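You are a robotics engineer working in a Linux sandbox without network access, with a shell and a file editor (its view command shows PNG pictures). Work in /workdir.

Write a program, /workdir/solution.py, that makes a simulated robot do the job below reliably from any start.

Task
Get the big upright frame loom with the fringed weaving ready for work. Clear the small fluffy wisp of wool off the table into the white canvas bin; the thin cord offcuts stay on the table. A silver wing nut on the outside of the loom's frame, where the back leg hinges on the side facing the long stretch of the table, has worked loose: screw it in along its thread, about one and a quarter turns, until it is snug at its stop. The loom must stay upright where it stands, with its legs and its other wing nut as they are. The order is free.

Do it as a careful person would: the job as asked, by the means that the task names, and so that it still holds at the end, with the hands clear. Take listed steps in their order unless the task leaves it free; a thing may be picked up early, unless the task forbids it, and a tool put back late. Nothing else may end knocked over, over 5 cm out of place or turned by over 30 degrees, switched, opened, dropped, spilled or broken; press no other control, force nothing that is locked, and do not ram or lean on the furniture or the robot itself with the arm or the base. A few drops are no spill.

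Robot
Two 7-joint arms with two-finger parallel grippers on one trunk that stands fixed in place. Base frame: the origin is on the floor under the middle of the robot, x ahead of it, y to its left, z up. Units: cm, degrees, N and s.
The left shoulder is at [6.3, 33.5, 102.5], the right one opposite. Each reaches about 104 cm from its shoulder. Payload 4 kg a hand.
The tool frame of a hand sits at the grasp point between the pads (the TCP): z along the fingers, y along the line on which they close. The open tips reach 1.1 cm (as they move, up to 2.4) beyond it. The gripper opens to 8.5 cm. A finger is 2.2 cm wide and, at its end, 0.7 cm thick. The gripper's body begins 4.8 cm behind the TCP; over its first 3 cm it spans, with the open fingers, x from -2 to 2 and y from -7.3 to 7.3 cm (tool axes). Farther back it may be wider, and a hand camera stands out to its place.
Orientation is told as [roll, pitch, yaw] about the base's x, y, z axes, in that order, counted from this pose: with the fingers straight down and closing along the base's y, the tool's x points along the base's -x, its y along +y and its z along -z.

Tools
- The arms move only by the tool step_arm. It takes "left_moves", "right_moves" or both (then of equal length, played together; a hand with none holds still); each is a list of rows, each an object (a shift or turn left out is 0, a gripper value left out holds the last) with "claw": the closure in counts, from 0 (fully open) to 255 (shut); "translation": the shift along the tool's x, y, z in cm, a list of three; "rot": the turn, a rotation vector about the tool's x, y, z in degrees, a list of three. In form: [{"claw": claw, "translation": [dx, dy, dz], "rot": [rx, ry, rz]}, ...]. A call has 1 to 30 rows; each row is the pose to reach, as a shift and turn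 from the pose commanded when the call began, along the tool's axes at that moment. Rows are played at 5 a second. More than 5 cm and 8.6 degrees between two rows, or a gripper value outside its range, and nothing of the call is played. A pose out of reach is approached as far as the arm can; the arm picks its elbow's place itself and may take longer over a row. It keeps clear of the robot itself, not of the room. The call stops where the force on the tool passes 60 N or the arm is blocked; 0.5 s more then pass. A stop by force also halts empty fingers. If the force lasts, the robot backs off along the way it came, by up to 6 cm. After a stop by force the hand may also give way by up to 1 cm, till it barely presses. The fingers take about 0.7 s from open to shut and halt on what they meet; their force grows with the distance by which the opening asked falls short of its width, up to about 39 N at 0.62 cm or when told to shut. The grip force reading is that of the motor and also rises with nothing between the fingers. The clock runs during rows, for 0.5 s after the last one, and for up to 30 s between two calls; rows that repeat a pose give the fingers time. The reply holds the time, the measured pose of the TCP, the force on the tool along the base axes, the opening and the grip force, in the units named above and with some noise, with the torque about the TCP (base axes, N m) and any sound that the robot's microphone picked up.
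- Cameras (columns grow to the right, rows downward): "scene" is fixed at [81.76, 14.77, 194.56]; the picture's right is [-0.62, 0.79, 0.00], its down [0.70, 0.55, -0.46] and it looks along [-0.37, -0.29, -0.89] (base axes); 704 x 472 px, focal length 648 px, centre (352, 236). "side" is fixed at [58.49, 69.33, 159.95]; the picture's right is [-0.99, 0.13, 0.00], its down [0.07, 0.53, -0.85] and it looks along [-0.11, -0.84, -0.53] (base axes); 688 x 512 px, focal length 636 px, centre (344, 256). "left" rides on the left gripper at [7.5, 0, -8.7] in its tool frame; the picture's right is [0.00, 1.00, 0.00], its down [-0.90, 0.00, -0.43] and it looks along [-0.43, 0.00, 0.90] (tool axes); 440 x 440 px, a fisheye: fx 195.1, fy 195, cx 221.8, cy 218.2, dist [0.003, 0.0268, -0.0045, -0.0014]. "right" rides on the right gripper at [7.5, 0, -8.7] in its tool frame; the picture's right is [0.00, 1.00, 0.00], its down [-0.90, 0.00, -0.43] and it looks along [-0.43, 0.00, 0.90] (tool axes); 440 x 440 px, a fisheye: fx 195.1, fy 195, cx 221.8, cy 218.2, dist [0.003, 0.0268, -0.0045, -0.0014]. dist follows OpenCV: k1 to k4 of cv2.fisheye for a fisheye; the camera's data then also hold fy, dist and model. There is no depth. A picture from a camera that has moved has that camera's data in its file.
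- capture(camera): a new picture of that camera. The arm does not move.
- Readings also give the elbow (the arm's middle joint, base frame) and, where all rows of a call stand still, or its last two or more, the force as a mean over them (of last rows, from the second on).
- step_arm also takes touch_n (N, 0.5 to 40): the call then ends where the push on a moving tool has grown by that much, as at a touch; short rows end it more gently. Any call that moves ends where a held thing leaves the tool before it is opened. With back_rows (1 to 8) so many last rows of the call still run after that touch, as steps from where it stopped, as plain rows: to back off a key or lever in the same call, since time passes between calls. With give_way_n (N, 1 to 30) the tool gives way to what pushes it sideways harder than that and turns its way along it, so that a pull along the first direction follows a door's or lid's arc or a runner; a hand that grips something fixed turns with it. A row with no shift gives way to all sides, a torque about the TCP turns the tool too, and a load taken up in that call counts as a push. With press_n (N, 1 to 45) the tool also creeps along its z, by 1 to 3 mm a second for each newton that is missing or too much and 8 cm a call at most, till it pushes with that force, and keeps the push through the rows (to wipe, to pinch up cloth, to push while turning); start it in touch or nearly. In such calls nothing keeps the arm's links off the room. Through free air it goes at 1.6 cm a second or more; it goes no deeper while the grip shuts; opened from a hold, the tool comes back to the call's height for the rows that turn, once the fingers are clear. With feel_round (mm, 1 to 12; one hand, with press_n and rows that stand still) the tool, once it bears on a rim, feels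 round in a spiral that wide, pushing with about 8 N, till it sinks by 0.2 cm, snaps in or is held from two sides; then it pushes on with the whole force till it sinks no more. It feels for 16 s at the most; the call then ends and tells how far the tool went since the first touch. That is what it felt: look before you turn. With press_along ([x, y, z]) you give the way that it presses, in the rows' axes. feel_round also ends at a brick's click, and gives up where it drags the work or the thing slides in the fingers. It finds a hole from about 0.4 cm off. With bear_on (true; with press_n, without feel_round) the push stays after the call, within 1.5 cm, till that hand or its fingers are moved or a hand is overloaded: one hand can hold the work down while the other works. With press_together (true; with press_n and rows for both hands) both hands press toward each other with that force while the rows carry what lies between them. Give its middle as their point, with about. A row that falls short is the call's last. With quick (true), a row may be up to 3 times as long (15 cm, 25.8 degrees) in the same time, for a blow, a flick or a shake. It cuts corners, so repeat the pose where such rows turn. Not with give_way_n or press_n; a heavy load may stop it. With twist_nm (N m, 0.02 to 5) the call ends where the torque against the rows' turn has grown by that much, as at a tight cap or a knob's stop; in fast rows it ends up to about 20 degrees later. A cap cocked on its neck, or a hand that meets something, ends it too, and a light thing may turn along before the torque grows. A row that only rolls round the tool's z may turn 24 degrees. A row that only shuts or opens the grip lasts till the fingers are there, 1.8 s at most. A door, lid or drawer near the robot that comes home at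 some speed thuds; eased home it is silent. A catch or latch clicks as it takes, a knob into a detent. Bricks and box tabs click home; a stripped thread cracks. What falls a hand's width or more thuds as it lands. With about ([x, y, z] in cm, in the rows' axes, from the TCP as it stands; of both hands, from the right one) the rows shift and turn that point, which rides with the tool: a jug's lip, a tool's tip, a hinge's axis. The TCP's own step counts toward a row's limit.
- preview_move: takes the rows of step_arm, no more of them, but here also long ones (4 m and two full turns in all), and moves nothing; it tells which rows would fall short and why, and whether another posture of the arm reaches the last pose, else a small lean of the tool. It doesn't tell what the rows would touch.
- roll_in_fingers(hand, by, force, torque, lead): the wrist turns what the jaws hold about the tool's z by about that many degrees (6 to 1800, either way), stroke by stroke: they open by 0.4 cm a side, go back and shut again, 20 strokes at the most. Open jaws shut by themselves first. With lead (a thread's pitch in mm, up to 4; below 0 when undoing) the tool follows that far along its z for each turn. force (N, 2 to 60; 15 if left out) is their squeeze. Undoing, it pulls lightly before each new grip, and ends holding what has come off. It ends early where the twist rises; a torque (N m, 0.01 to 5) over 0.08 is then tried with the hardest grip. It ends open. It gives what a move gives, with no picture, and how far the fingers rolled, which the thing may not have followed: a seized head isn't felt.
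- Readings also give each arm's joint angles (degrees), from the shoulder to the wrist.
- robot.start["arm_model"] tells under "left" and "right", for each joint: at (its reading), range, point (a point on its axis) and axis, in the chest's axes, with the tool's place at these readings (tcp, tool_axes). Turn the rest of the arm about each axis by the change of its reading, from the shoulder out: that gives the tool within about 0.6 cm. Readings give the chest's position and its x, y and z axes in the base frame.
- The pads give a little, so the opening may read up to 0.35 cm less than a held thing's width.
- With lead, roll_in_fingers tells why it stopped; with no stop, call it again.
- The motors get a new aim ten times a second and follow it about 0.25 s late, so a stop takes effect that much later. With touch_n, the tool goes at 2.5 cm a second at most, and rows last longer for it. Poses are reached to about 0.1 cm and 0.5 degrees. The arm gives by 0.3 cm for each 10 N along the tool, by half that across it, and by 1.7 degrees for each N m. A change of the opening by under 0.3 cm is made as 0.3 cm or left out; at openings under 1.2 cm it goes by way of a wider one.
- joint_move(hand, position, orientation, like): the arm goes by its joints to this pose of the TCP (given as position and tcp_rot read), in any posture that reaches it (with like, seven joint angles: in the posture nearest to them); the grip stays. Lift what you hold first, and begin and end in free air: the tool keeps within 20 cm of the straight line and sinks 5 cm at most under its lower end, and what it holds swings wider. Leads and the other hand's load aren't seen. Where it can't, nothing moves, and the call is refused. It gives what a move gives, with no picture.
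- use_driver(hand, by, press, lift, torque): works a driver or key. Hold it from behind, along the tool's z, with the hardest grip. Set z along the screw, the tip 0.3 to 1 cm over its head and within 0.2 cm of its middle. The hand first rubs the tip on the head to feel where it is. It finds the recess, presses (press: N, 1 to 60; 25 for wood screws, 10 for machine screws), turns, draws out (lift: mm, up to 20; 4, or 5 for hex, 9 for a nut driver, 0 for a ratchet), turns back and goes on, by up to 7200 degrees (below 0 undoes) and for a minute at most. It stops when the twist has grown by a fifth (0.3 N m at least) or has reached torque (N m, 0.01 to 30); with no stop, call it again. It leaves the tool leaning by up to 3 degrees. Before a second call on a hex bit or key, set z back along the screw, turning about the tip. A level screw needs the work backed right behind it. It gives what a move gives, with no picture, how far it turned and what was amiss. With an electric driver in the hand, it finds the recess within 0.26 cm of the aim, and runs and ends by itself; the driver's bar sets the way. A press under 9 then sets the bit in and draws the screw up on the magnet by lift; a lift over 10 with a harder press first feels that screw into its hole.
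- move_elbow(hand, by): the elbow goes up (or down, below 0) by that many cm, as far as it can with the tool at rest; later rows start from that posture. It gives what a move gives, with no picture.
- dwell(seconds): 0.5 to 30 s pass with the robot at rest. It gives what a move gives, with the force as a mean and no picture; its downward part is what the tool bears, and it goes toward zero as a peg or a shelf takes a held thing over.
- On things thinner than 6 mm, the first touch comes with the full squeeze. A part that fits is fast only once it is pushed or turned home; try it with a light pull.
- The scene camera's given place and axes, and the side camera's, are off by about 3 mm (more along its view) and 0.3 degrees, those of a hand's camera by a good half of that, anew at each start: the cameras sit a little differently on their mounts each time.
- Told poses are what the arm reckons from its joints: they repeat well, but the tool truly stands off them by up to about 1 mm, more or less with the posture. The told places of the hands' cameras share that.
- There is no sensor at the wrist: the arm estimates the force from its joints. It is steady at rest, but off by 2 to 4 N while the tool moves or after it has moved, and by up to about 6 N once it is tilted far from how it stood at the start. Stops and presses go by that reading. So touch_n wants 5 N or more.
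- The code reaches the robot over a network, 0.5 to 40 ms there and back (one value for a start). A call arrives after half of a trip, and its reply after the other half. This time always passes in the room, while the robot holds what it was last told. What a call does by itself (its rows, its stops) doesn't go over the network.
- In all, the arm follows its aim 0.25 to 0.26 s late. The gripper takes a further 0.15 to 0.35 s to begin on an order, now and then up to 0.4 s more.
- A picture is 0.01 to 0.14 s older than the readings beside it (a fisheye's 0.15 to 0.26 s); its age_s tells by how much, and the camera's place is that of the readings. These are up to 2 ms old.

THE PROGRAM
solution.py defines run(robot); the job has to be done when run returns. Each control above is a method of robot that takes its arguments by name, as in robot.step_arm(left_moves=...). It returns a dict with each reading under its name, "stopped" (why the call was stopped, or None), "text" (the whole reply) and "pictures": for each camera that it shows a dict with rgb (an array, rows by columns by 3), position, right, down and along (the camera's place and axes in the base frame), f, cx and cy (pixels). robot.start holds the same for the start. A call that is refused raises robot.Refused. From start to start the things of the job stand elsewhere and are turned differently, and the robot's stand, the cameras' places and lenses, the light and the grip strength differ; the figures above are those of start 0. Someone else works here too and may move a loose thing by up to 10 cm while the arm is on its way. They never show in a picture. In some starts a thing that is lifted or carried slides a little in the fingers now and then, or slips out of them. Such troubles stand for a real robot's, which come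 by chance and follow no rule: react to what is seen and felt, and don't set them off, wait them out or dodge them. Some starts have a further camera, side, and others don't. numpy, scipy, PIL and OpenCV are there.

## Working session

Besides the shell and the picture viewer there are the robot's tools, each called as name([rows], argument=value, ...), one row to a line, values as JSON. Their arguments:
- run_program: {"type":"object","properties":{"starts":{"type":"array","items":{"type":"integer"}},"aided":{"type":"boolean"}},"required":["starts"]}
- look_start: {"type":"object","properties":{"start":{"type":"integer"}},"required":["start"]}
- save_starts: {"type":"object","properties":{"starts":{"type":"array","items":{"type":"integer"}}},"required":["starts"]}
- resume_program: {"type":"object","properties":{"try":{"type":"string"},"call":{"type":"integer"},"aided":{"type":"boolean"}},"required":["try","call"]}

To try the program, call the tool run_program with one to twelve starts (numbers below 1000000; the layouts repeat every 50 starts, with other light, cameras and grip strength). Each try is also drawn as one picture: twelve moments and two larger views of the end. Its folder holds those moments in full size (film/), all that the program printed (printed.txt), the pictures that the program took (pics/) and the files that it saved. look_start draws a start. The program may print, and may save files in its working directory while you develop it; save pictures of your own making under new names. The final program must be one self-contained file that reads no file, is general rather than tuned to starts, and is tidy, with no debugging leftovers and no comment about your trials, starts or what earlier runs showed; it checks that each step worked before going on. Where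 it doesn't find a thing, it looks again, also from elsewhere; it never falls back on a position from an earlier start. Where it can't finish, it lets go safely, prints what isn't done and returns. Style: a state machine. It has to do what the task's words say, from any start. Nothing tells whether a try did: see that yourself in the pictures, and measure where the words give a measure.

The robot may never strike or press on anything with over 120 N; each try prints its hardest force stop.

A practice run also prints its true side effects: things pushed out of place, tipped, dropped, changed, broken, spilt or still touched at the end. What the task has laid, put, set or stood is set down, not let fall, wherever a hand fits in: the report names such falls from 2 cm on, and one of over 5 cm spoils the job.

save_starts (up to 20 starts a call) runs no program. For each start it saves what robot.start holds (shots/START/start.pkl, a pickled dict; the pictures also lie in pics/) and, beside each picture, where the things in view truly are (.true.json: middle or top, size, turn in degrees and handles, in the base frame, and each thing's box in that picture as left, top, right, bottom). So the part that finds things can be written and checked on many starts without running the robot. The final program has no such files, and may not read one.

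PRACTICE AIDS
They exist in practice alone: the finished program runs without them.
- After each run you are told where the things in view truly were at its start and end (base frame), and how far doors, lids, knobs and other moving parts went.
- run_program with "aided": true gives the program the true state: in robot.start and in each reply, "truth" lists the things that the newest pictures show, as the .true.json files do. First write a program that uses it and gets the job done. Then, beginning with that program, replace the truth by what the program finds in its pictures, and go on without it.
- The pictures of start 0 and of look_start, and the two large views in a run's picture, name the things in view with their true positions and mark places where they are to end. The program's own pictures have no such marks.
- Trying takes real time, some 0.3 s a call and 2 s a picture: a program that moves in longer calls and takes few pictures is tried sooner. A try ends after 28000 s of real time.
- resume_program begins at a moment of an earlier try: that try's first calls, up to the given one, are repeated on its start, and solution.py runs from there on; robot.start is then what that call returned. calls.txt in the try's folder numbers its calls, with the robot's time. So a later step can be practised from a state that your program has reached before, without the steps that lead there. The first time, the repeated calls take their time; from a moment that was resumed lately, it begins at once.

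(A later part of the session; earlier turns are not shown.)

```bash
cd /workdir/src; cat h_job.py
```

```text
# ---------------------------------------------------------------- the job

LEFT_PARKED = np.array([-45.0, 16, -15, 53, 4, 105, 137])
LEFT_AT_NUT = np.array([4.0, 48, -28, 84, -90, 59, 133])
LEFT_LOOKING = np.array([10.0, 20, -15, 80, 0, 50, 0])
RIGHT_AT_BAR = np.array([-12.0, 0, 61, 99, -68, 71, 92])
RIGHT_LOOKING = np.array([58.0, 51, 71, 45, -39, 77, -20])
TRUNK = [box(np.array([5, 0, 87]), [11, 42, 3]), rod(90 * UP, 160 * UP, 4)]

# Where a hand stands, and where it points, to look around; both in the loom's frame.
SURVEYS = [([2, 20, 124], [0.55, -0.55, -0.65]), ([0, 34, 126], [0.65, 0.05, -0.75])]
LOOKOUTS = [([8, 15, 110], [0.5, -0.05, -0.85]), ([20, 9, 108], [0.62, -0.1, -0.78]),
            ([12, 12, 116], [0.6, -0.35, -0.72]), ([-2, 22, 114], [0.4, 0.2, -0.9])]

BAR_OPENING = 2.55
NUT_TURN = 450.0
LAST_STROKE = 135.0
WING_PLAY = 14.0
STAND_OFF = 2.75
CLEAR_MATCH = 0.89
FAIR_GRIP = -1.4
NUT_JOB = "the wing nut is not screwed home"
WISP_JOB = "the wisp is not in the bin"
BALL_JOB = "the rope ball is not back in its place"


class Job:
    """The state machine: each state does one step, checks it and returns the state that follows."""

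    def __init__(self, robot):
        self.robot = robot
        self.left, self.right = Hand(robot, "left"), Hand(robot, "right")
        self.undone = {NUT_JOB: "it was not begun", WISP_JOB: "it was not begun"}
        self.part, self.tries = NUT_JOB, Counter()
        self.places, self.surveys = {}, []
        self.hold = self.nut = self.wings = self.mount_error = None
        self.nut_turned, self.stand_off = 0.0, STAND_OFF
        self.snug = self.wisp_released = False
        self.lookout = self.wisp = self.plan = self.then = self.held = None
        self.ball_home = self.ball_shift = None

    def run(self):
        state = self.survey
        while state:
            try:
                state = state()
            except (Trouble, self.robot.Refused) as trouble:
                state = self.after_trouble(state, trouble)
        for part, why in self.undone.items():
            print(f"Not done: {part} ({why}).")

    def after_trouble(self, state, trouble):
        """Goes on with letting go, and then with whatever can still be done."""
        if self.part in self.undone:
            self.undone[self.part] = str(trouble)
        if state == self.finish:
            return None
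        if self.part != NUT_JOB or "loom" not in self.places:
            return self.finish
        return self.leave_loom if state != self.leave_loom else self.finish

    def count_try(self, what, most):
        self.tries[what] += 1
        if self.tries[what] > most:
            raise Trouble(f"{most} tries to {what} failed")

    # ---- helpers

    @property
    def loom(self):
        return self.places["loom"]

    def solids(self, but=None):
        return TRUNK + [solid for name, place in self.places.items() if name != but
                        for solid in KINDS[name].solids(place)]

    def planner(self, hand, but=None, extra=()):
        return Planner(hand.chain, self.solids(but) + list(extra), self.tries.total())

    def posture(self, hand, position, turn, seed):
        q, miss = hand.chain.inverse(position, turn, seed[None])
        if miss[0] > 0.3 or self.planner(hand).room(q)[0] < 2:
            raise Trouble(f"the {hand.name} hand cannot stand at {position.round()}")
        return q[0]

    def travel(self, hand, q):
        other = self.left if hand is self.right else self.right
        for posture in self.planner(hand, extra=other.solids()).route(hand.joints, q):
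            hand.swing_to(posture)

    def views_from(self, hand, stands, seed):
        """Takes the hand to each of the stands that it can reach, and gives its picture from there."""
        for position, pointing in stands:
            try:
                q = self.posture(hand, self.loom.spot(position), axes(self.loom.way(pointing), UP), seed)
            except Trouble:
                continue
            self.travel(hand, q)
            yield hand.look()

    def fixed_views(self, pictures=None):
        """The pictures of the fixed cameras, without the arms."""
        names = [name for name in ("scene", "side") if name in self.robot.start["pictures"]]
        pictures = pictures or {name: self.robot.capture(camera=name)["pictures"][name] for name in names}
        return [self.left.mask(self.right.mask(Camera(pictures[name]))) for name in names]

    def locate(self, name, cameras, around=(68, -5), within=(38, 70)):
        """Finds a thing. Once known, it is sought near its place, and only a clear match counts as a move."""
        kind, known = KINDS[name], self.places.get(name)
        place = kind.find(cameras, *((known.middle[:2], 13) if known else (around, within)))
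        if place and known and place.distance(known) > 2.5 and place.match < kind.least_match + 0.15:
            return None
        if place:
            self.places[name] = place
        return place

    # ---- states: the wing nut

    def survey(self):
        """Finds the loom and what stands near it."""
        pictures = self.robot.start["pictures"]
        self.surveys = self.fixed_views(pictures) + [hand.mask(Camera(pictures[hand.name]))
                                                     for hand in (self.left, self.right)]
        for turn_away in (0, 25, 50):
            if turn_away:
                self.left.swing_to(self.left.joints - [25, 0, 0, 0, 0, 0, 0])
                self.surveys = self.fixed_views() + [self.left.look(), self.right.look()]
            if self.locate("loom", self.surveys, (60, -20), (25, 30)):
                for name in ("bin", "rope ball", "spool"):
                    self.locate(name, self.surveys, (65, 10), (35, 50))
                return self.find_bar
        raise Trouble("the loom is not to be seen")

    def find_bar(self):
        """Measures the loom's far side bar from two sides."""
        self.count_try("take hold of the loom", 4)
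        hand, guess = self.right, self.loom.spot(HOLD)
        out = 9 + self.tries["take hold of the loom"]
        stands = [guess + self.loom.way(out * FRONT - aside * LEFT) for aside in (0, 9)]
        self.travel(hand, self.posture(hand, stands[0], self.loom.way(FACING_FRAME), RIGHT_AT_BAR))
        cameras = [hand.look_from(stand) for stand in stands]
        hand.move(stands[0])
        found = replace(FAR_BAR, yaws=[self.loom.yaw]).find(cameras, guess[:2], (3.5, 2.5))
        if found is None:
            self.locate("loom", self.fixed_views() + cameras + [self.left.look()])
            return self.find_bar
        self.hold = found.middle + HOLD[2] * UP
        self.fix_loom(self.loom.middle)
        return self.aim_at_bar

    def aim_at_bar(self):
        """Sights the bar through the slit between the fingers, which no error in the camera's mount can upset."""
        hand, turn = self.right, self.loom.way(FACING_FRAME)
        hand.move(self.hold - 4.2 * turn[:, 2], turn, claw=claw_for(0.8))
        hand.way_out = [(self.hold - 10 * turn[:, 2], turn)]
        camera = hand.look()
        tips = hand.position + hand.turn @ [-1, 0, tip_reach(hand.opening)]
        slit = spot_stripe(camera, tips - np.linspace(0.3, 2.5, 9)[:, None] * turn[:, 2], turn[:, 1], hand.opening)
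        wood = spot_stripe(camera, self.hold + np.linspace(1.5, 5.5, 9)[:, None] * turn[:, 0], turn[:, 1], 2.0)
        if slit is None or wood is None:
            hand.back_out()
            return self.find_bar
        self.hold += (wood - slit) * turn[:, 1]
        return self.steady_loom

    def steady_loom(self):
        """Holds the loom by that bar, since its legs splay at a light push.

        The inner finger has to creep into the narrow gap between the bar and the warp.
        """
        hand, front = self.right, self.loom.way(FRONT)
        hand.move(self.hold + 3.4 * front, claw=claw_for(BAR_OPENING), stride=0.2)
        hand.creep(-2.5 * front)
        hand.move(claw=255)
        if 1.6 < hand.opening < 2.4:
            return self.find_nut
        self.let_go_of_loom()
        return self.find_bar

    def let_go_of_loom(self):
        if self.right.way_out:
            self.right.open_to(BAR_OPENING)
            self.right.move(self.right.aim + 2 * self.loom.way(FRONT), stride=0.15)
            self.right.back_out()

    def fix_loom(self, origin):
        """Sets the loom's place from a point below its wing nut and the point where it is held."""
        span = self.hold - origin
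        self.places["loom"] = Place(origin * [1, 1, 0],
                                    np.degrees(np.arctan2(span[0], -span[1]) - np.arctan2(HOLD[0], -HOLD[1])))

    def find_nut(self):
        """Measures the nut from four sides, which also tells the error in the camera's mount."""
        self.count_try("find the wing nut", 8)
        hand, axis = self.left, self.loom.way(LEFT)
        guess = self.level_with_hinge(self.loom.spot(HINGE))
        if not hand.way_out:
            self.travel(hand, self.posture(hand, guess + 10 * axis, axes(-axis, UP), LEFT_AT_NUT))
        station = guess + (4.4 + 0.6 * ((self.tries["find the wing nut"] - 1) % 4)) * axis
        cameras, tools = [], []
        for roll, rise in ((0, 0), (0, -7), (-180, 0), (-180, 7)):
            if not rise:
                hand.move(station + axis)
                self.roll_left_to(roll)
            hand.way_out = [(guess + 12 * axis, hand.aim_turn)]
            cameras.append(hand.look_from(station + rise * UP))
            tools.append(hand.turn)
        sighted = spot_washer(cameras, guess, axis, 2.5)
        if sighted is None:
            return self.find_nut
        washer, mount_error, misfit = cross_sights(cameras, sighted, tools)
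        nut = self.level_with_hinge(washer)
        if misfit > 0.25 or abs(washer[2] - HINGE[2]) > 1.5 or np.linalg.norm(nut - washer) > 1:
            return self.find_nut
        self.nut, self.mount_error = nut, mount_error
        self.fix_loom(nut)
        self.note_wings(spot_wings(zip(cameras[1::2], sighted[1::2]), axis))
        return self.grip_nut

    def level_with_hinge(self, point):
        """Moves a point along the hinge's axis into the washer's plane, which is known from the held bar."""
        axis = self.loom.way(LEFT)
        return point - ((point - self.hold) @ axis + HOLD[1]) * axis

    def note_wings(self, direction):
        """Corrects the count of the nut's turn by the direction in which its wings are seen."""
        if self.wings is None:
            self.wings = -direction
        self.note_turn((90 - direction - self.wings) % 180 - 90)

    def note_turn(self, angle):
        self.wings, self.nut_turned = self.wings + angle, self.nut_turned + angle

    def left_roll(self):
        """The left hand's roll from where its camera is upright, counted on through whole turns of the wrist."""
        lean, wrist = self.left.aim_turn.T @ UP, self.left.joints[6] - LEFT_AT_NUT[6]
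        return wrist + (180 - np.degrees(np.arctan2(lean[1], lean[0])) - wrist) % 360 - 180

    def roll_left_to(self, roll):
        self.left.roll(roll - self.left_roll(), swing=20)

    def grip_nut(self):
        """Shuts the jaws on the nut's hub, along its wings, with the wrist wound back.

        A narrower grip has caught only the wings and a wider one the washer, so the depth is changed.
        """
        self.count_try("grip the wing nut", 14)
        hand, axis = self.left, self.loom.way(LEFT)
        least = self.left_roll() - hand.joints[6] - 160
        self.wings = least + (self.wings - least) % 180
        turn = axes(-axis, UP) @ turned(UP * self.wings)
        hand.move(self.nut + 5.5 * axis, claw=claw_for(2.4))
        self.roll_left_to(self.wings)
        hand.way_out = [(self.nut + 12 * axis, turn)]
        hand.move(self.nut + 5 * axis, turn)
        hand.move(self.nut + self.stand_off * axis, stride=0.7)
        hand.move(claw=255)
        if 0.65 < hand.opening < 1.25:
            return self.turn_nut
        self.stand_off += 0.2 if hand.opening > 1 else -0.2
        self.let_go_of_nut()
        if abs(self.stand_off - STAND_OFF) < 0.5:
            return self.grip_nut
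        self.stand_off = STAND_OFF
        return self.find_nut

    def let_go_of_nut(self):
        hand, axis = self.left, self.loom.way(LEFT)
        hand.open_to(3.2)
        hand.way_out = [(self.nut + 12 * axis, hand.aim_turn)]
        hand.move(self.nut + 5.5 * axis)

    def turn_nut(self):
        """One stroke: turns the nut by a share of its way, or till its stop pries the jaws apart.

        The nut clamps the leg toward its end, so that part is turned without letting go.
        """
        hand, free_turn = self.left, NUT_TURN - LAST_STROKE - self.nut_turned
        share = free_turn / np.ceil(free_turn / 120) if free_turn > 20 else 200
        most, stroke = min(share + WING_PLAY, 164 - hand.joints[6]), 0
        least_opening, self.snug = hand.opening, False
        while not self.snug and stroke < most:
            near_stop = self.nut_turned + stroke > NUT_TURN - 60
            step = min(6 if near_stop else 32, most - stroke)
            stopped = not hand.roll(step, swing=3 if near_stop else 8)
            stroke += step
            least_opening = min(least_opening, hand.opening)
            self.snug = stopped or hand.opening > least_opening + 0.45
        if self.snug:
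            hand.roll(-10, swing=3)
        self.note_turn(max(stroke - WING_PLAY - 10 * self.snug, 0))
        self.let_go_of_nut()
        return self.check_nut

    def check_nut(self):
        """Sees how far the wings have really come and where the nut is now; an early stop is tried again."""
        hand, axis = self.left, self.loom.way(LEFT)
        cameras = [hand.look_from(self.nut + 4.5 * axis - 7 * hand.aim_turn[:, 0])]
        expected = self.nut - hand.turn[:, :2] @ self.mount_error
        sighted = spot_washer(cameras, expected, axis, 0.8)
        in_place = sighted is not None and np.linalg.norm(sighted[0] - expected) < 0.35
        if in_place:
            self.nut = self.nut + sighted[0] - expected
            self.note_wings(spot_wings(zip(cameras, sighted), axis))
        self.tries["stop"] += self.snug
        if not self.snug or (self.nut_turned < NUT_TURN - 25 and self.tries["stop"] < 3):
            return self.grip_nut if in_place else self.find_nut
        if self.nut_turned < NUT_TURN - 90:
            raise Trouble(f"it sticks after {self.nut_turned:.0f} degrees")
        del self.undone[NUT_JOB]
        return self.leave_loom

    def leave_loom(self):
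        """Lets go with the left hand first, as the right one still steadies the loom."""
        if self.left.opening < 2.9:
            self.left.open_to(3.2)
        self.left.back_out()
        self.let_go_of_loom()
        self.part = WISP_JOB
        return self.look_around

    # ---- states: the wisp

    def look_around(self):
        """Finds the rest of what stands in the way, and parks the left arm."""
        if self.nut is not None:
            self.roll_left_to(0)
        self.left.open_to(8.5)
        self.surveys += self.views_from(self.left, SURVEYS, LEFT_LOOKING)
        self.travel(self.left, LEFT_PARKED)
        self.surveys += self.fixed_views()
        for name in KINDS:
            if name not in self.places:
                self.locate(name, [camera.without(self.solids()) for camera in self.surveys])
        return self.find_wisp

    def look_out(self):
        """Gives the right hand's picture from one lookout after another, and then those of the fixed cameras.

        From the first lookout it also sees whether one of the loose things has been moved.
        """
        self.right.open_to(8.5)
        fixed = []
        for camera in self.views_from(self.right, LOOKOUTS, RIGHT_LOOKING):
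            if not fixed:
                self.lookout, fixed = self.right.joints, self.fixed_views()
                for name in ("bin", "rope ball", "spool"):
                    self.locate(name, [camera, *fixed])
            yield camera
        if not fixed:
            raise Trouble("the hand cannot look over the table")
        yield from fixed

    def find_wisp(self):
        """Looks for the wisp on the table; once it was set down, it must be gone from there.

        Something pale that stands above the table seems to lie elsewhere in each picture, unlike the wisp.
        """
        self.count_try("pick up the wisp", 12)
        around, within = self.loom.spot([16, 12, 0])[:2], (31, 42)
        sightings = []
        for camera in self.look_out():
            sightings += filter(None, [spot_wisp(camera.without(self.solids()), around, within)])
            if sightings and sightings[-1].match > CLEAR_MATCH:
                break
        sure = [wisp for wisp in sightings
                if wisp.match > CLEAR_MATCH or sum(wisp.distance(other) < 2.5 for other in sightings) > 1]
        self.wisp = max(sure if sure or self.wisp_released else sightings, key=lambda wisp: wisp.match, default=None)
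        if self.wisp:
            self.wisp_released = False
            return self.choose_reach
        if not self.wisp_released:
            raise Trouble("it is not to be seen on the table")
        del self.undone[WISP_JOB]
        return self.return_ball

    def choose_reach(self):
        """Grips the wisp if there is a fair grip; if not, first makes for a better one."""
        planner = self.planner(self.right)
        grips, self.plan = planner.grips(self.wisp), None
        if grips[0, 0] < FAIR_GRIP:
            ways, better = heading(np.arange(0, 360, 20) + 7 * self.tries.total()), grips[0, 0] + 0.7
            if not self.plan_drag(planner, ways, better):
                self.plan_ball_aside(ways, max(better, FAIR_GRIP))
        if not self.plan:
            self.plan, self.then = planner.grip(grips, self.lookout), self.grip_wisp
        return self.reach_in if self.plan else self.find_wisp

    def plan_drag(self, planner, ways, least_merit):
        """Plans to drag the wisp with one finger, the way that leads to the best grip."""
        presses = planner.presses(self.wisp)
        if presses[0, 0] < 0.5 or self.tries["drag"] >= 4:
            return None
        ends = [(replace(self.wisp, middle=self.wisp.middle + 6 * way), way) for way in ways]
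        merits = [(planner.grips(end)[0, 0], way) for end, way in ends if planner.gap(end.middle) > 5]
        for merit, way in sorted(merits, key=lambda pair: -pair[0]):
            if merit > least_merit and not self.plan:
                self.plan, self.then = planner.drag(presses, way, self.lookout), self.drag_wisp
        return self.plan

    def plan_ball_aside(self, ways, least_merit):
        """Plans to push the rope ball away from the wisp, the way that leads to the best grip."""
        if "rope ball" not in self.places or BALL_JOB in self.undone:
            return
        ball, others = self.places["rope ball"].spot(BALL_HEIGHT * UP), self.planner(self.right, "rope ball")
        merits = [(self.with_ball_shifted(shift).grips(self.wisp)[0, 0], shift) for shift in 7 * ways
                  if unit(shift) @ unit(ball - self.wisp.middle) > 0.3 and others.gap(ball + shift) > BALL_RADIUS + 1]
        for merit, shift in sorted(merits, key=lambda pair: -pair[0]):
            if merit > least_merit and not self.plan:
                self.plan_shove(shift)

    def with_ball_shifted(self, shift):
        ball = Place(self.places["rope ball"].middle + shift, 0)
        return self.planner(self.right, "rope ball", KINDS["rope ball"].solids(ball))

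    def plan_shove(self, shift):
        self.plan = self.planner(self.right).shove(self.places["rope ball"], shift,
                                                   self.with_ball_shifted(shift), self.lookout)
        self.ball_shift, self.then = shift, self.push_ball
        return self.plan

    def reach_in(self):
        """Takes the hand along the planned way; just short of the wisp it looks whether that still lies there."""
        hand, way = self.right, self.plan.way_in
        self.travel(hand, way[0])
        hand.open_to(self.plan.opening)
        hand.way_out = hand.poses(way[::-1])
        for first in range(0, len(way) - 4, 4):
            hand.match_elbow(way[first])
            if not hand.follow(hand.poses(way[:-3][first + 1:first + 5]), touch_n=12):
                return self.withdraw
        hand.match_elbow(way[-4])
        if self.then != self.push_ball:
            seen = spot_wisp(hand.look().without(self.solids()), self.wisp.middle[:2], 12)
            if seen and seen.distance(self.wisp) > 1.5:
                return self.withdraw
        if not hand.follow(hand.poses(way[-3:]), stride=1, touch_n=12):
            return self.withdraw
        hand.way_out = hand.poses(self.plan.way_out)
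        return self.then

    def withdraw(self):
        self.right.back_out()
        return self.find_wisp if WISP_JOB in self.undone else self.return_ball

    def drag_wisp(self):
        self.tries["drag"] += 1
        self.right.follow(self.right.poses(self.plan.slide), stride=1)
        return self.withdraw

    def push_ball(self):
        ball = self.places["rope ball"]
        if BALL_JOB not in self.undone:
            self.undone[BALL_JOB], self.ball_home = "it was pushed aside", ball
        self.right.follow(self.right.poses(self.plan.slide), stride=0.5)
        self.places["rope ball"] = Place(ball.middle + self.ball_shift, 0)
        return self.withdraw

    def return_ball(self):
        """Pushes the rope ball back, if it had to be moved, till it is seen where it stood."""
        self.part = BALL_JOB
        if BALL_JOB not in self.undone:
            return self.finish
        next(self.look_out())
        shift = self.ball_home.middle - self.places["rope ball"].middle
        if np.linalg.norm(shift) < 2.5:
            del self.undone[BALL_JOB]
            return self.finish
        self.count_try("push the rope ball back", 4)
        return self.reach_in if self.plan_shove(shift) else self.return_ball

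    def grip_wisp(self):
        """Shuts the jaws in stages, keeping their tips just above the table, and lifts."""
        hand, opening = self.right, self.plan.opening
        start, turn = hand.aim, hand.aim_turn
        for width in (*np.linspace(opening, 3.4, int((opening - 3.4) / 1.3) + 2)[1:], 2.6):
            position = start - turn[:, 2] * (tip_reach(width) - tip_reach(opening))
            position[2] = TABLE + 0.15 - lowest_edge(turn, width)[2]
            hand.move(position, claw=claw_for(width) if width > 3 else 255)
        hand.move(claw=255)
        self.held = turn.T @ turned(UP * self.wisp.yaw), turn.T @ (self.wisp.middle - hand.aim)
        self.held[1][1] = 0
        if not self.holds_wisp():
            hand.move(hand.aim + 0.8 * UP, claw=claw_for(min(opening, 5)))
        hand.back_out()
        return self.carry_wisp if self.holds_wisp() else self.find_wisp

    def holds_wisp(self):
        return 0.6 < self.right.opening < 4.4 and self.right.read("grasp_force") > 8

    def carry_wisp(self):
        """Takes the wisp over the bin, and sees from there that the bin still stands where it stood."""
        self.count_try("bring the wisp over the bin", 6)
        hand = self.right
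        if "bin" not in self.places:
            self.travel(hand, self.lookout)
            if not self.locate("bin", self.surveys + self.fixed_views() + [hand.look()]):
                raise Trouble("the bin is not to be seen")
        planned = self.places["bin"]
        yarn = YARN.find(self.surveys, planned.spot([1, -7, 0])[:2], 4) or Place(planned.spot([1, -7.4, 0]), 0)
        planner = self.planner(hand, "bin", BIN_WALL(planned) + YARN.solids(yarn))
        spot = planned.middle + (ROVING_TOP + WISP_HALF[2]) * UP
        high, low = planner.lowering(spot, self.held, self.release_opening(), self.lookout)
        try:
            self.travel(hand, high)
        except Trouble:
            if self.holds_wisp():
                raise
        cameras = [hand.look()] + self.fixed_views()
        if not self.holds_wisp():
            return self.find_wisp
        found = self.locate("bin", cameras)
        if found is None or found.distance(planned) > 1.5:
            self.surveys = cameras
            return self.carry_wisp
        hand.way_out = hand.poses(np.array([low, high]))
        return self.set_down

    def release_opening(self):
        return min(2.3 * self.right.opening + 1, 8.4)

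    def set_down(self):
        """Lowers the wisp till it rests on what is in the bin, and lets go.

        The force reading drifts while the arm moves, so a touch only counts once it is met twice.
        """
        hand = self.right
        expected, turn = hand.way_out[0]
        hand.move(expected + 3 * UP, turn, touch_n=12)
        touched = np.inf
        for _ in range(5):
            if hand.move(expected - 2.5 * UP, turn, stride=0.3, touch_n=5) or touched - hand.position[2] < 0.5:
                break
            touched = hand.position[2]
            hand.move(hand.aim + 0.6 * UP)
        if not self.holds_wisp():
            return self.withdraw
        if hand.aim[2] > expected[2] + 3.5:
            hand.back_out()
            return self.carry_wisp
        hand.move(hand.aim + 0.3 * UP)
        hand.open_to(self.release_opening())
        hand.back_out()
        return self.check_wisp

    def check_wisp(self):
        """Makes sure that the wisp has left the fingers and is no longer on the table."""
        hand = self.right
        hand.move(claw=255)
        if self.holds_wisp():
            return self.carry_wisp
        self.wisp_released = True
        return self.find_wisp

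    def finish(self):
        """Lets go, and takes both hands clear of everything."""
        self.part = None
        if self.holds_wisp() and not self.right.way_out:
            self.right.way_out = [(self.right.aim, self.right.aim_turn)]
            self.right.move(np.r_[self.right.aim[:2], TABLE + 3], touch_n=7)
        for hand in (self.left, self.right):
            if hand.way_out:
                hand.open_to(max(hand.opening + 0.8, 2.7))
                hand.back_out()
            hand.open_to(8.5)


def run(robot):
    Job(robot).run()
```

```bash
cd /workdir; cat build.sh; cat dbg.py; cat src/a_geom.py src/b_arm.py
```

```text
cd /workdir; cat src/[a-h]_*.py > solution.py; [ "$1" = dbg ] && cat dbg.py >> solution.py; [ -n "$2" ] && echo "STOP = '$2'" >> solution.py; python3 -c "import solution" && wc -l solution.py

# ======== debug harness
import time as _t, traceback as _tb
np.set_printoptions(precision=1, suppress=True, linewidth=200)
_L = []; NUTLOG = 0; STOP = None; NOSIDE = 1
def log(*a):
    if not _L: _L.append(open('log.txt', 'w'))
    print(*a, file=_L[0], flush=True)
class _Spy:
    def __init__(s, robot):
        s.r, s.start, s.Refused, s.truth, s.t, s.n = robot, robot.start, robot.Refused, {}, 0, 0
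        s.last = {}; s.note(robot.start); s.j = 0
    def note(s, r):
        s.t = r.get('time', s.t)
        for t in r.get('truth') or []:
            s.truth[t['name']] = t
            if t['name'] in ('left loom leg', 'right loom leg', 'frame loom'):
                v = np.r_[t['now']] if 'now' in t else np.r_[t['centre']]
                o = s.last.setdefault(t['name'], v)
                if np.abs(v - o).max() > 0.25: log('   ~', s.n + 1, t['name'], v, 'F', np.array(r.get('left_wrist_force', 0)), np.array(r.get('right_wrist_force', 0)), 'T', np.array(r.get('left_wrist_torque', 0)) * 10); s.last[t['name']] = v
    def __getattr__(s, k):
        def f(**a):
            try: r = getattr(s.r, k)(**a)
            except s.Refused as e: log('   REFUSED', k, e, np.array(a.get('position', 0)), np.array(a.get('like', 0)), 'from', s.j); raise
            s.note(r); s.n += 1; s.j = r.get('right_joint angles') or getattr(s, 'j', 0)
            if NUTLOG and k == 'step_arm' and 'left_moves' in a and r['left_width'] < 2.0: n = s.truth.get('left wing nut', {}); log('     .', s.n, '%.0f' % a['left_moves'][-1]['rot'][2], n.get('now'), n.get('pivot'), s.truth.get('left loom leg', {}).get('now'), r['left_width'], r['left_grasp_force'], r['left_wrist_torque'][1], r['left_position'])
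            if r.get('stopped'): log('   !', s.n, k, r['stopped'][:110])
            for w in ('thud', 'click', 'crack'):
                if w in r.get('text', ''): log('   sound', s.n, w)
            return r
        return f
def _wrap(job, spy, name):
    f = getattr(job, name)
    def g():
        t = _t.process_time()
        try: return f()
        except Trouble as e: log('   TROUBLE', e); raise
        except Exception: log(_tb.format_exc()); raise
        finally:
            T = spy.truth; x = ''
            if name in ('survey', 'look_around'): x = ' '.join('%s%s%.0f m%.2f' % (k[:6], p.middle[:2], p.yaw, p.match) for k, p in job.places.items())
            if name == 'steady_loom': x = '%s w%.2f at %s leg %s' % (job.hold, job.right.opening, job.right.position.round(2).tolist(), T.get('right loom leg', {}).get('now'))
            if name in ('find_bar', 'aim_at_bar') and job.hold is not None: x = 'err %s' % (job.hold - HOLD - [0, 45.9, 0] - np.array(T.get('right loom leg', {}).get('pivot', [0, 0, 0])) * [1, 1, 0]).round(2).tolist()
            if name in ('find_nut', 'turn_nut', 'check_nut'): x = '%s wg %.0f turned %.0f true %s %s' % (job.nut.round(2).tolist() if name != 'turn_nut' and job.nut is not None else '', job.wings or 0, job.nut_turned, T.get('left wing nut', {}).get('now'), T.get('left wing nut', {}).get('pivot'))
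            if name == 'grip_nut': x = 'w%.2f so %.2f at %s' % (job.left.opening, job.stand_off, job.left.position)
            if name == 'find_wisp' and job.wisp: x = '%s %.0f m%.2f lit%d' % (job.wisp.middle[:2], job.wisp.yaw, job.wisp.match, len(job.wisp.litter))
            if name in ('push_ball', 'return_ball', 'find_wisp') and BALL_JOB in job.undone or name == 'return_ball' and job.ball_home: b = T.get('ball of cotton rope', {}); x += ' ball %s true %s %s %s' % (job.places['rope ball'].middle[:2], b.get('centre'), b.get('yaw'), b.get('tilt'))
            if name == 'choose_reach' and job.plan: x = 'w%.1f %s room %s' % (job.plan.opening, job.then.__name__, job.planner(job.right).room(job.plan.way_in[::-1][:6], job.plan.opening))
            if name in ('grip_wisp', 'carry_wisp', 'set_down'): x = 'at %s w%.2f' % (job.right.position, job.right.opening)
            if 'wisp of wool' in T and name.split('_')[-1] in ('wisp', 'down'): w = T['wisp of wool']; x += ' true %s %s %s' % (w['centre'], w['yaw'], w['tilt'])
            log('%s #%d t%.0f cpu%.0f' % (name, spy.n, spy.t, _t.process_time() - t), x)
    g.__name__ = name; setattr(job, name, g)
def run(robot):
    if NOSIDE: robot.start['pictures'].pop('side', None)
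    spy = _Spy(robot); job = Job(spy)
    for n in 'survey find_bar aim_at_bar steady_loom find_nut grip_nut turn_nut check_nut leave_loom look_around find_wisp choose_reach reach_in push_ball return_ball withdraw drag_wisp grip_wisp carry_wisp set_down check_wisp finish'.split():
        if hasattr(job, n): _wrap(job, spy, n)
    if STOP: job.undone = {}
    if STOP: setattr(job, STOP, lambda: (0, log('end leg', spy.truth.get('right loom leg', {}).get('now')))[1])
    job.run()
"""Gets the frame loom ready: screws its loose wing nut home and clears the wisp of wool into the bin.

Lengths are in cm and angles in degrees, in the robot's base frame unless a name says otherwise.
"""
import copy
import warnings
from collections import Counter
from dataclasses import dataclass, replace

import cv2
import numpy as np
from scipy.spatial.transform import Rotation

TABLE = 75.0
UP = np.array([0.0, 0.0, 1.0])
FINGERS_DOWN = np.diag([-1.0, 1.0, -1.0])


class Trouble(Exception):
    """A step did not work; the message says what is amiss."""


# ---------------------------------------------------------------- geometry

def unit(v):
    v = np.asarray(v, float)
    return v / (np.linalg.norm(v, axis=-1, keepdims=True) + 1e-12)


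def heading(angle):
    """The level unit vector at this angle from the base's x."""
    a = np.radians(angle)
    return np.stack([np.cos(a), np.sin(a), np.zeros_like(a)], -1)


def axes(z, x):
    """The rotation with this z axis whose x axis is nearest to x."""
    z = unit(z)
    x = unit(x - z * np.dot(x, z))
    return np.column_stack([x, np.cross(z, x), z])


def turned(rotvec):
    return Rotation.from_rotvec(rotvec, degrees=True).as_matrix()


def rotvec_of(matrix):
    return Rotation.from_matrix(matrix).as_rotvec(degrees=True)


def rpy_of(matrix):
    with warnings.catch_warnings():
        warnings.simplefilter("ignore")
        return Rotation.from_matrix(matrix @ FINGERS_DOWN.T).as_euler("xyz", degrees=True)


def matrix_of(rpy):
    return Rotation.from_euler("xyz", rpy, degrees=True).as_matrix() @ FINGERS_DOWN


def box(middle, half, turn=np.eye(3)):
    """The signed distance to a box, as a function of points. The other solids work alike."""
    def distance(points):
        d = np.abs((points - middle) @ turn) - half
        return np.linalg.norm(np.maximum(d, 0), axis=-1) + np.minimum(d.max(-1), 0)
    return distance


def rod(a, b, radius):
    span = b - a

    def distance(points):
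        t = np.clip((points - a) @ span / (span @ span + 1e-9), 0, 1)
        return np.linalg.norm(points - a - t[..., None] * span, axis=-1) - radius
    return distance


def balls(centres, radii):
    return lambda points: (np.linalg.norm(points[..., None, :] - centres, axis=-1) - radii).min(-1)


def tub(middle, yaw, half, corner, top, taper=0.0, wall=np.inf):
    """An upright solid on the table with a rounded rectangle for its rim, narrower by taper at its foot."""
    flat = turned(UP * yaw)[:2, :2]
    slant = np.cos(np.arctan2(taper, top - TABLE))

    def distance(points):
        above = points[..., 2] - top
        inset = taper * np.clip(-above / (top - TABLE), 0, 1)
        d = np.abs((points[..., :2] - middle[:2]) @ flat) - half + corner + inset[..., None]
        side = slant * (np.linalg.norm(np.maximum(d, 0), axis=-1) + np.minimum(d.max(-1), 0) - corner)
        side = np.maximum(side, -side - wall)
        return np.hypot(np.maximum(side, 0), np.maximum(above, 0)) + np.minimum(np.maximum(side, above), 0)
    return distance


def least_gap(solids, points):
    return np.min([solid(points) for solid in solids], 0)

# ---------------------------------------------------------------- the arm's model

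def tip_reach(opening):
    """How far the finger tips reach beyond the TCP."""
    return 1.1 + 0.93 * (np.sqrt(5.715 ** 2 - (opening / 2 - 0.49) ** 2) - 4.3)


def claw_for(opening):
    return int(np.interp(opening, [0, 0.6, 1.8, 3.5, 5.2, 6.9, 8.5], [255, 240, 200, 150, 100, 50, 0]))


def hand_balls(opening):
    """Balls (x, y, z, radius in the tool frame) that cover a hand with its cameras, for each opening."""
    half, tip = opening / 2, tip_reach(opening)
    joint_y = np.interp(half, [0, 2.1, 4.25], [5.55, 6.1, 6.2])
    joint_z = np.interp(half, [0, 2.1, 4.25], [-6.4, -7.4, -8.75])
    cover = [(0, 0, z, 4.0) for z in (-10, -13, -16, -19, -22, -25)]
    cover += [(-3.2, 0, -10.3, 2.4), (5, 0, -11, 2.3), (5.3, 0, -15.5, 2.8)]
    for side in (-1, 1):
        for x in (-0.55, 0.55):
            cover += [(x, side * (half + out), tip - back, radius) for out, back, radius in
                      ((0.35, 0.6, 0.7), (0.5, 1.9, 0.8), (1.0, 3.5, 1.05), (2.3, 5.1, 1.1))]
        cover += [(0, side * (half + 2.4 + joint_y) / 2, (tip - 5.1 + joint_z) / 2, 1.4),
                  (0, side * joint_y, joint_z, 1.5), (0, side * (half / 2 + 1), tip / 2 - 5.9, 2.2),
                  (0, side * 3.6, -8.3, 2.1), (7.6, side * 0.6, -9.7, 2.6), (5.6, side * 2.4, -16, 2.6)]
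    return np.stack([np.stack(np.broadcast_arrays(opening, *ball)[1:], -1) for ball in cover], -2)


class Chain:
    """The kinematics of one arm, worked out for many postures (rows of joint angles) at once."""

    def __init__(self, start, hand):
        model = start["arm_model"][hand]
        chest, origin = np.array(start["chest axes"]).T, np.array(start["chest position"])
        self.rest = np.array(model["at"])
        self.low, self.high = np.array(model["range"]).T + np.array([[6, 6, 6, 11, 6, 6, 6], [-6] * 7])
        self.points = np.array(model["point"]) @ chest.T + origin
        self.axes = unit(np.array(model["axis"]) @ chest.T)
        self.tcp = chest @ model["tcp"] + origin
        self.tool = chest @ np.array(model["tool_axes"]).T

    def forward(self, q):
        """The TCP, the tool's axes, and a point on each joint's axis with that axis."""
        turn, shift = np.tile(np.eye(3), (len(q), 1, 1)), np.zeros((len(q), 3))
        points, joint_axes = np.empty((len(q), 7, 3)), np.empty((len(q), 7, 3))
        for i, (point, axis) in enumerate(zip(self.points, self.axes)):
            points[:, i], joint_axes[:, i] = turn @ point + shift, turn @ axis
            turn = turn @ turned((q[:, i, None] - self.rest[i]) * axis)
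            shift = points[:, i] - turn @ point
        return turn @ self.tcp + shift, turn @ self.tool, points, joint_axes

    def nudge(self, q, jacobian, error):
        """The least change of the joints that makes up for an error."""
        gram = jacobian.transpose(0, 2, 1) @ jacobian + 4 * np.eye(error.shape[1])
        step = np.degrees(jacobian @ np.linalg.solve(gram, error[..., None]))[..., 0]
        step *= np.minimum(1, 22 / (np.abs(step).max(1, keepdims=True) + 1e-9))
        return np.clip(q + step, self.low, self.high)

    def inverse(self, position, turn, q, rounds=40):
        """The postures that reach a pose from q on, and by how much each misses it."""
        for left in range(rounds, -1, -1):
            tcp, tool, points, joint_axes = self.forward(q)
            error = np.c_[position - tcp, 20 * np.radians(rotvec_of(turn @ tool.transpose(0, 2, 1)))]
            if left:
                jacobian = np.concatenate([np.cross(joint_axes, tcp[:, None] - points), 20 * joint_axes], -1)
                q = self.nudge(q, jacobian, error)
        return q, np.linalg.norm(error, axis=1)

    def body(self, q, opening):
        """The centres and radii of balls that cover the hand and the arm."""
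        tcp, tool, points, joint_axes = self.forward(q)
        hand = hand_balls(np.broadcast_to(opening, len(q)))
        shoulder, elbow, wrist = (points[:, i, None] for i in (1, 3, 5))
        share = np.linspace(0.12, 0.88, 7)[:, None]
        both = np.array([[-1.0], [1.0]])
        centres = [tcp[:, None] + hand[..., :3] @ tool.transpose(0, 2, 1),
                   shoulder + (0.3 + 0.7 * share) * (elbow - shoulder), elbow + 1.5 * both * joint_axes[:, 3, None],
                   elbow + share * (wrist - elbow), wrist + 1.2 * both * joint_axes[:, 5, None]]
        return np.concatenate(centres, 1), np.r_[hand[0, :, 3], [5.0] * 7, 5.3, 5.3, [4.4] * 9]


def lowest_edge(tool, opening):
    """Where the lowest edge of the finger tips lies, from the TCP."""
    opening = np.asarray(opening)[..., None]
    return (tool[..., 2] * tip_reach(opening) - tool[..., 0] * 1.1 * np.clip(8 * tool[..., 2:, 0], -1, 1)
            - tool[..., 1] * (opening / 2 + 0.6) * np.sign(tool[..., 2:, 1]))


@dataclass
class Reach:
    """A planned contact: postures from free air down to it, along the table, and from there out again."""
    way_in: np.ndarray
    slide: np.ndarray
    way_out: np.ndarray
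    opening: float


class Planner:
    """Finds postures and ways for one arm that keep clear of the given solids."""

    def __init__(self, chain, solids, seed=0):
        self.chain, self.solids = chain, solids
        self.dice = np.random.default_rng(seed)

    def gap(self, points):
        return least_gap(self.solids, points)

    def room(self, q, opening=8.5):
        """The least gap between the arm and anything else; only the fingers may come near the table."""
        centres, radii = self.chain.body(q, opening)
        over_table = np.where(radii > 1.3, centres[..., 2] - TABLE, np.inf)
        return (np.minimum(self.gap(centres), over_table) - radii).min(1)

    def room_between(self, a, b, opening=8.5):
        """The least gap on each straight line of the joints from a to b, tried about every 3 cm."""
        a, b = np.broadcast_arrays(np.atleast_2d(a), np.atleast_2d(b))
        steps = 1 + np.linalg.norm((b - a) * [0.5, 0.5, 0.35, 0.35, 0.15, 0.15, 0.06], axis=1).astype(int)
        lines = np.vstack([np.linspace(end, begin, count, endpoint=False) for begin, end, count in zip(a, b, steps)])
        return np.minimum.reduceat(self.room(lines, opening), np.cumsum(steps) - steps)

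    def route(self, a, b, opening=8.5, count=60):
        """Postures after a, ending with b, between which the joints can go straight."""
        wanted = min(6.0, self.room(np.array([a, b]), opening).min() - 1.0)
        if self.room_between(a, b, opening)[0] >= wanted:
            return [b]
        best = np.linspace(a, b, 4)
        for spread in (40, 40, 30, 30, 20, 20, 12, 12, 8):
            ways = np.tile(best, (count, 1, 1))
            bend = self.dice.normal(size=(count, 1, 7)) + 0.6 * self.dice.normal(size=(count, 2, 7))
            ways[:, 1:3] += np.linspace(0, spread, count)[:, None, None] * bend
            ways[:, 1:3] = np.clip(ways[:, 1:3], self.chain.low, self.chain.high)
            room = np.min([self.room_between(ways[:, i], ways[:, i + 1], opening) for i in range(3)], 0)
            length = np.linalg.norm(np.diff(ways, axis=1), axis=2).sum(1)
            choice = np.argmin(length + 80 * np.maximum(wanted - room, 0))
            best = ways[choice]
        if room[choice] < min(wanted, 2.5):
            raise Trouble("the arm finds no free way")
        return best[1:]

    def _bring(self, q, target, offset_of, rounds):
        """Changes the postures the least so that a point of the hand comes to the target."""
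        for left in range(rounds, -1, -1):
            tcp, tool, points, joint_axes = self.chain.forward(q)
            point = tcp + offset_of(tool)
            if left:
                q = self.chain.nudge(q, np.cross(joint_axes, point[:, None] - points), target - point)
        return q, np.linalg.norm(target - point, axis=1), tool

    def _ease(self, q, opening, miss, tool):
        """The merit of postures for their room, their reach and an unstrained wrist."""
        room = self.room(q, opening)
        tilt = np.degrees(np.arccos(np.clip(-tool[:, 2, 2], -1, 1)))
        return (np.minimum(room, 1.2) + np.minimum(room - 0.5, 0) + 0.3 * np.clip(room - 1.2, 0, 2)
                - 5 * np.maximum(miss - 0.1, 0) - 0.5 * (tilt / 60) ** 2
                - 0.1 * np.maximum(-30 - q[:, 5], 0) - 0.1 * np.maximum(np.abs(q[:, 4]) - 125, 0))

    def _rate_grips(self, genes, wisp, rounds):
        """A good grip closes level and across the wisp's middle, with the finger tips just above the table."""
        opening, shift, aside = np.clip(genes[:, :3], [4.6, -2.4, -2], [8.4, 2.4, 2]).T
        along = heading(wisp.yaw)

        def pinch(tool):
            between = tool[..., 2] * (tip_reach(opening) - 0.9)[:, None] + tool[..., 1] * aside[:, None]
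            return np.c_[between[:, :2], lowest_edge(tool, opening)[:, 2]]

        spot = np.r_[wisp.middle[:2], TABLE + 0.25] + shift[:, None] * along
        q, miss, tool = self._bring(genes[:, 3:], spot, pinch, rounds)
        slope = np.degrees(np.arcsin(np.clip(np.abs(tool[:, 2, 1]), 0, 1)))
        closing = unit(tool[..., 1] * [1, 1, 0])
        skew = np.degrees(np.arcsin(np.clip(np.abs(closing @ along), 0, 1)))
        outline = heading(np.arange(0, 360, 10)) * WISP_HALF @ turned(UP * wisp.yaw).T - shift[:, None, None] * along
        across = np.einsum("nki,ni->nk", outline, closing) + aside[:, None]
        beside = np.einsum("nki,ni->nk", outline, np.cross(closing, UP))
        play = opening / 2 - np.where(np.abs(beside) < 1.5, np.abs(across), 0).max(1)
        litter = wisp.litter - (spot - aside[:, None] * closing)[:, None]
        near = np.minimum(opening[:, None] / 2 + 1.3 - np.abs(np.einsum("nki,ni->nk", litter, closing)),
                          1.8 - np.abs(np.einsum("nki,ni->nk", litter, np.cross(closing, UP))))
        merit = (self._ease(q, opening, miss, tool) - 1.5 * np.maximum(0.7 - play, 0) - 0.5 * (slope / 10) ** 2
                 - 1.2 * np.tanh(np.clip(near, 0, 1).sum(1) / 4)
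                 - np.interp(skew, [0, 30, 50, 65], [0, 0.1, 0.4, 1.1])
                 - 0.5 * (shift / 2) ** 2 - 0.05 * opening - 0.2 * np.abs(aside))
        return np.c_[merit, opening, shift, aside, q]

    def _rate_presses(self, genes, wisp, rounds):
        """A press only needs one finger tip sunk into the top of the wisp."""
        opening, shift, aside = np.clip(genes[:, :3], [0, -1.5, 0], [8.4, 1.5, 0]).T
        spot = np.r_[wisp.middle[:2], TABLE + 0.9] + shift[:, None] * heading(wisp.yaw)
        q, miss, tool = self._bring(genes[:, 3:], spot, lambda tool: lowest_edge(tool, opening), rounds)
        level = np.maximum(0.15 - np.abs(tool[:, 2, 1]), 0)
        return np.c_[self._ease(q, opening, miss, tool) - 0.15 * shift ** 2 - 10 * level, opening, shift, aside, q]

    def _breed(self, rate, thing, tribes=18, count=70, keep=8):
        """Breeds contacts in separate tribes, each beginning with its own roll of the wrist; the best comes first.

        A row holds the merit, the opening, two shifts of the contact, and the posture.
        """
        reach = thing.middle - self.chain.points[1]
        bearing = np.degrees(np.arctan2(reach[1], reach[0])) * self.chain.axes[0, 2]
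        genes = self.dice.uniform(-1, 1, (tribes, 3 * count, 10)) * [1.5, 2, 0.8, 20, 25, 120, 25, 100, 40, 10]
        genes += [6.8, 0, 0, bearing, 80, 0, 40, 0, 60, 0]
        genes[..., 9] += np.linspace(-160, 160, tribes)[:, None]
        pool = np.empty((tribes, 0, 11))
        for generation in range(40):
            rated = rate(genes.reshape(-1, 10), thing, 3 if generation else 12)
            pool = np.concatenate([pool, rated.reshape(tribes, -1, 11)], 1)
            pool = np.take_along_axis(pool, np.argsort(-pool[..., :1], 1)[:, :keep], 1)
            genes = pool[:, self.dice.integers(keep, size=count), 1:]
            vigour = 0.95 ** generation * self.dice.uniform(0.1, 1, (tribes, count, 1))
            genes += vigour * self.dice.normal(size=genes.shape) * [1.2, 1.2, 0.7, 6, 6, 20, 12, 20, 14, 18]
        return pool.reshape(-1, 11)[np.argsort(-pool[..., 0].ravel())]

    def _grow(self, contacts, lookout, least_room, stroke=(), longest=20, beam=60, children=14, stride=2.0):
        """Grows ways from the contacts into free air: the best one and its opening, or None twice.

        The finger tip first goes along the stroke's level directions; the next two strides only lift the tool.
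        """
        ways, opening, cost = contacts[:, None, 4:], contacts[:, 1], -8 * contacts[:, 0]
        goal = self.chain.forward(lookout[None])[0]
        motion = np.zeros((len(contacts), 6))
        for step in range(-len(stroke), longest):
            ways, opening, cost, before = (np.repeat(x, children, 0) for x in (ways, opening, cost, motion))
            tcp, tool = self.chain.forward(ways[:, -1])[:2]
            motion = before + self.dice.normal(size=before.shape) * [0.4, 0.4, 0.4, 1.8, 1.8, 1.8]
            if step < 0:
                motion[:, :3] = stroke[step]
            elif step < 2:
                lift = motion[:, :3] + (UP - tool[..., 2]) * (0.2 if step else 0.7)
                motion = np.c_[lift - tool[..., 1] * np.sum(lift * tool[..., 1], 1, keepdims=True), 0 * lift]
            motion = np.c_[unit(motion[:, :3]), np.clip(motion[:, 3:], -4, 4)]
            next_tool = turned(motion[:, 3:]) @ tool
            tip = tcp + lowest_edge(tool, opening) + stride * motion[:, :3]
            target = tip - lowest_edge(next_tool, opening)
            q, miss = self.chain.inverse(target, next_tool, ways[:, -1], 4)
            room = self.room(q, opening)
            cost = (cost + 3 * np.maximum(np.clip(1.4 + 0.2 * step, 1.4, 4.5) - room, 0) ** 2
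                    + 25 * np.maximum(0.9 - room, 0) + 30 * np.maximum(miss - 0.1, 0)
                    + 0.6 * np.sum((motion - before)[:, :3] ** 2, 1) + 0.004 * np.sum((q - ways[:, -1]) ** 2, 1))
            ahead = -1.2 * np.minimum(room, 6)
            if step >= 0:
                ahead += 0.4 * np.linalg.norm(target - goal, axis=1)
                cost += 8 * np.maximum(TABLE + min(1.3 + 1.0 * step, 2.6 + 0.3 * step) - tip[:, 2], 0)
            keep = np.argsort(cost + ahead)[:beam]
            ways = np.concatenate([ways, q[:, None]], 1)[keep]
            opening, cost, motion = opening[keep], cost[keep], motion[keep]
            if step >= 5 and room[keep[0]] > 4.5 and self.room(ways[0], opening[0]).min() > least_room:
                if step >= 10 or self.room_between(ways[0, -1], lookout, opening[0])[0] > 4:
                    return ways[0], opening[0]
        return None, None

    def _way_from(self, q, opening, lookout):
        return self._grow(np.tile(np.r_[0, opening, 0, 0, q], (40, 1)), lookout, 0.5)[0]

    def grips(self, wisp):
        return self._breed(self._rate_grips, wisp)

    def grip(self, grips, lookout):
        """Plans the way to one of the best of these grips, or None."""
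        way, opening = self._grow(grips, lookout, 0.2)
        return None if way is None else Reach(way[::-1], [], way, opening)

    def presses(self, wisp):
        return self._breed(self._rate_presses, wisp)

    def drag(self, presses, way, lookout, strides=4):
        """Plans to drag the wisp in this direction from one of the best of these presses, or None."""
        way_out, opening = self._grow(presses, lookout, 0.8, [way] * strides, longest=11)
        way_back = None if way_out is None else self._way_from(way_out[0], opening, lookout)
        return None if way_back is None else Reach(way_back[::-1], way_out[1:strides + 1], way_out[strides:], opening)

    def shove(self, ball, shift, after, lookout, gap=1.3):
        """Plans to push the rope ball, nested against the side of both fingers so that it cannot turn, or None.

        after is the planner for the room with the ball shifted.
        """
        way, middle = unit(shift), ball.spot(BALL_HEIGHT * UP)

        def rate(genes, _, rounds):
            opening, deeper, aside = np.clip(genes[:, :3], [4.5, -2, 0], [7, 2, 0]).T

            def nest(tool):
                out = np.sign(tool[..., 0] @ way) * (1.1 + np.sqrt(BALL_RADIUS ** 2 - opening ** 2 / 4) + gap)
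                return tool[..., 0] * out[:, None] + tool[..., 2] * (tip_reach(opening) - 1.7 - 0.3 * deeper)[:, None]

            q, miss, tool = self._bring(genes[:, 3:], middle, nest, rounds)
            end, end_miss = self.chain.inverse(middle - nest(tool) + shift, tool, q, 3)
            merit = np.minimum(self._ease(q, opening, miss, tool), after._ease(end, opening, end_miss, tool))
            astray = tool[..., 0] @ np.c_[np.cross(way, UP), UP]
            return np.c_[merit - astray ** 2 @ [23, 3], opening, deeper, aside, q]

        merit, opening, _, _, *q = self._breed(rate, ball)[0]
        tcp, tool = self.chain.forward(np.array([q]))[:2]
        slide = self.chain.inverse(tcp + [shift + gap * way, shift], tool, np.array([q, q]))[0]
        way_back, way_out = self._way_from(q, opening, lookout), after._way_from(slide[1], opening, lookout)
        if merit < -0.8 or way_back is None or way_out is None:
            return None
        return Reach(way_back[::-1], slide, way_out, opening)

    def lowering(self, spot, held, opening, seed, count=500):
        """The postures from which, and down to which, the held wisp is lowered as level as may be onto a spot.

        held gives the wisp's axes and middle in the tool's frame.
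        """
        wisp_axes, wisp_middle = held
        away = unit((spot - self.chain.points[1]) * [1, 1, 0])
        lean = unit(0.4 * away - UP + self.dice.normal(0, 0.3, (count, 3)) * [1, 1, 0])
        turn = np.array([axes(z, x) for z, x in zip(lean, self.dice.normal(size=(count, 3)))])
        tcp = spot - turn @ wisp_middle
        high, high_miss = self.chain.inverse(tcp + 15 * UP, turn, np.tile(seed, (count, 1)))
        low, low_miss = self.chain.inverse(tcp, turn, high, 12)
        ends = spot + np.array([-2.2, 2.2])[:, None, None] * (turn @ wisp_axes[:, 0])
        room = np.min([self.room(low, opening), self.room(high, opening), self.gap(ends).min(0) - 1], 0)
        tilts = np.abs((turn @ wisp_axes)[:, 2, :2])
        merit = (np.minimum(room, 2.5) - tilts @ [3, 1] - 10 * (high_miss + low_miss)
                 - np.linalg.norm(high - seed, axis=1) / 150 - 0.1 * np.maximum(25 - high[:, 3], 0))
        best = merit.argmax()
        if max(high_miss[best], low_miss[best]) > 0.3 or room[best] < 0:
            raise Trouble("the hand finds no way into the bin")
        return high[best], low[best]
```

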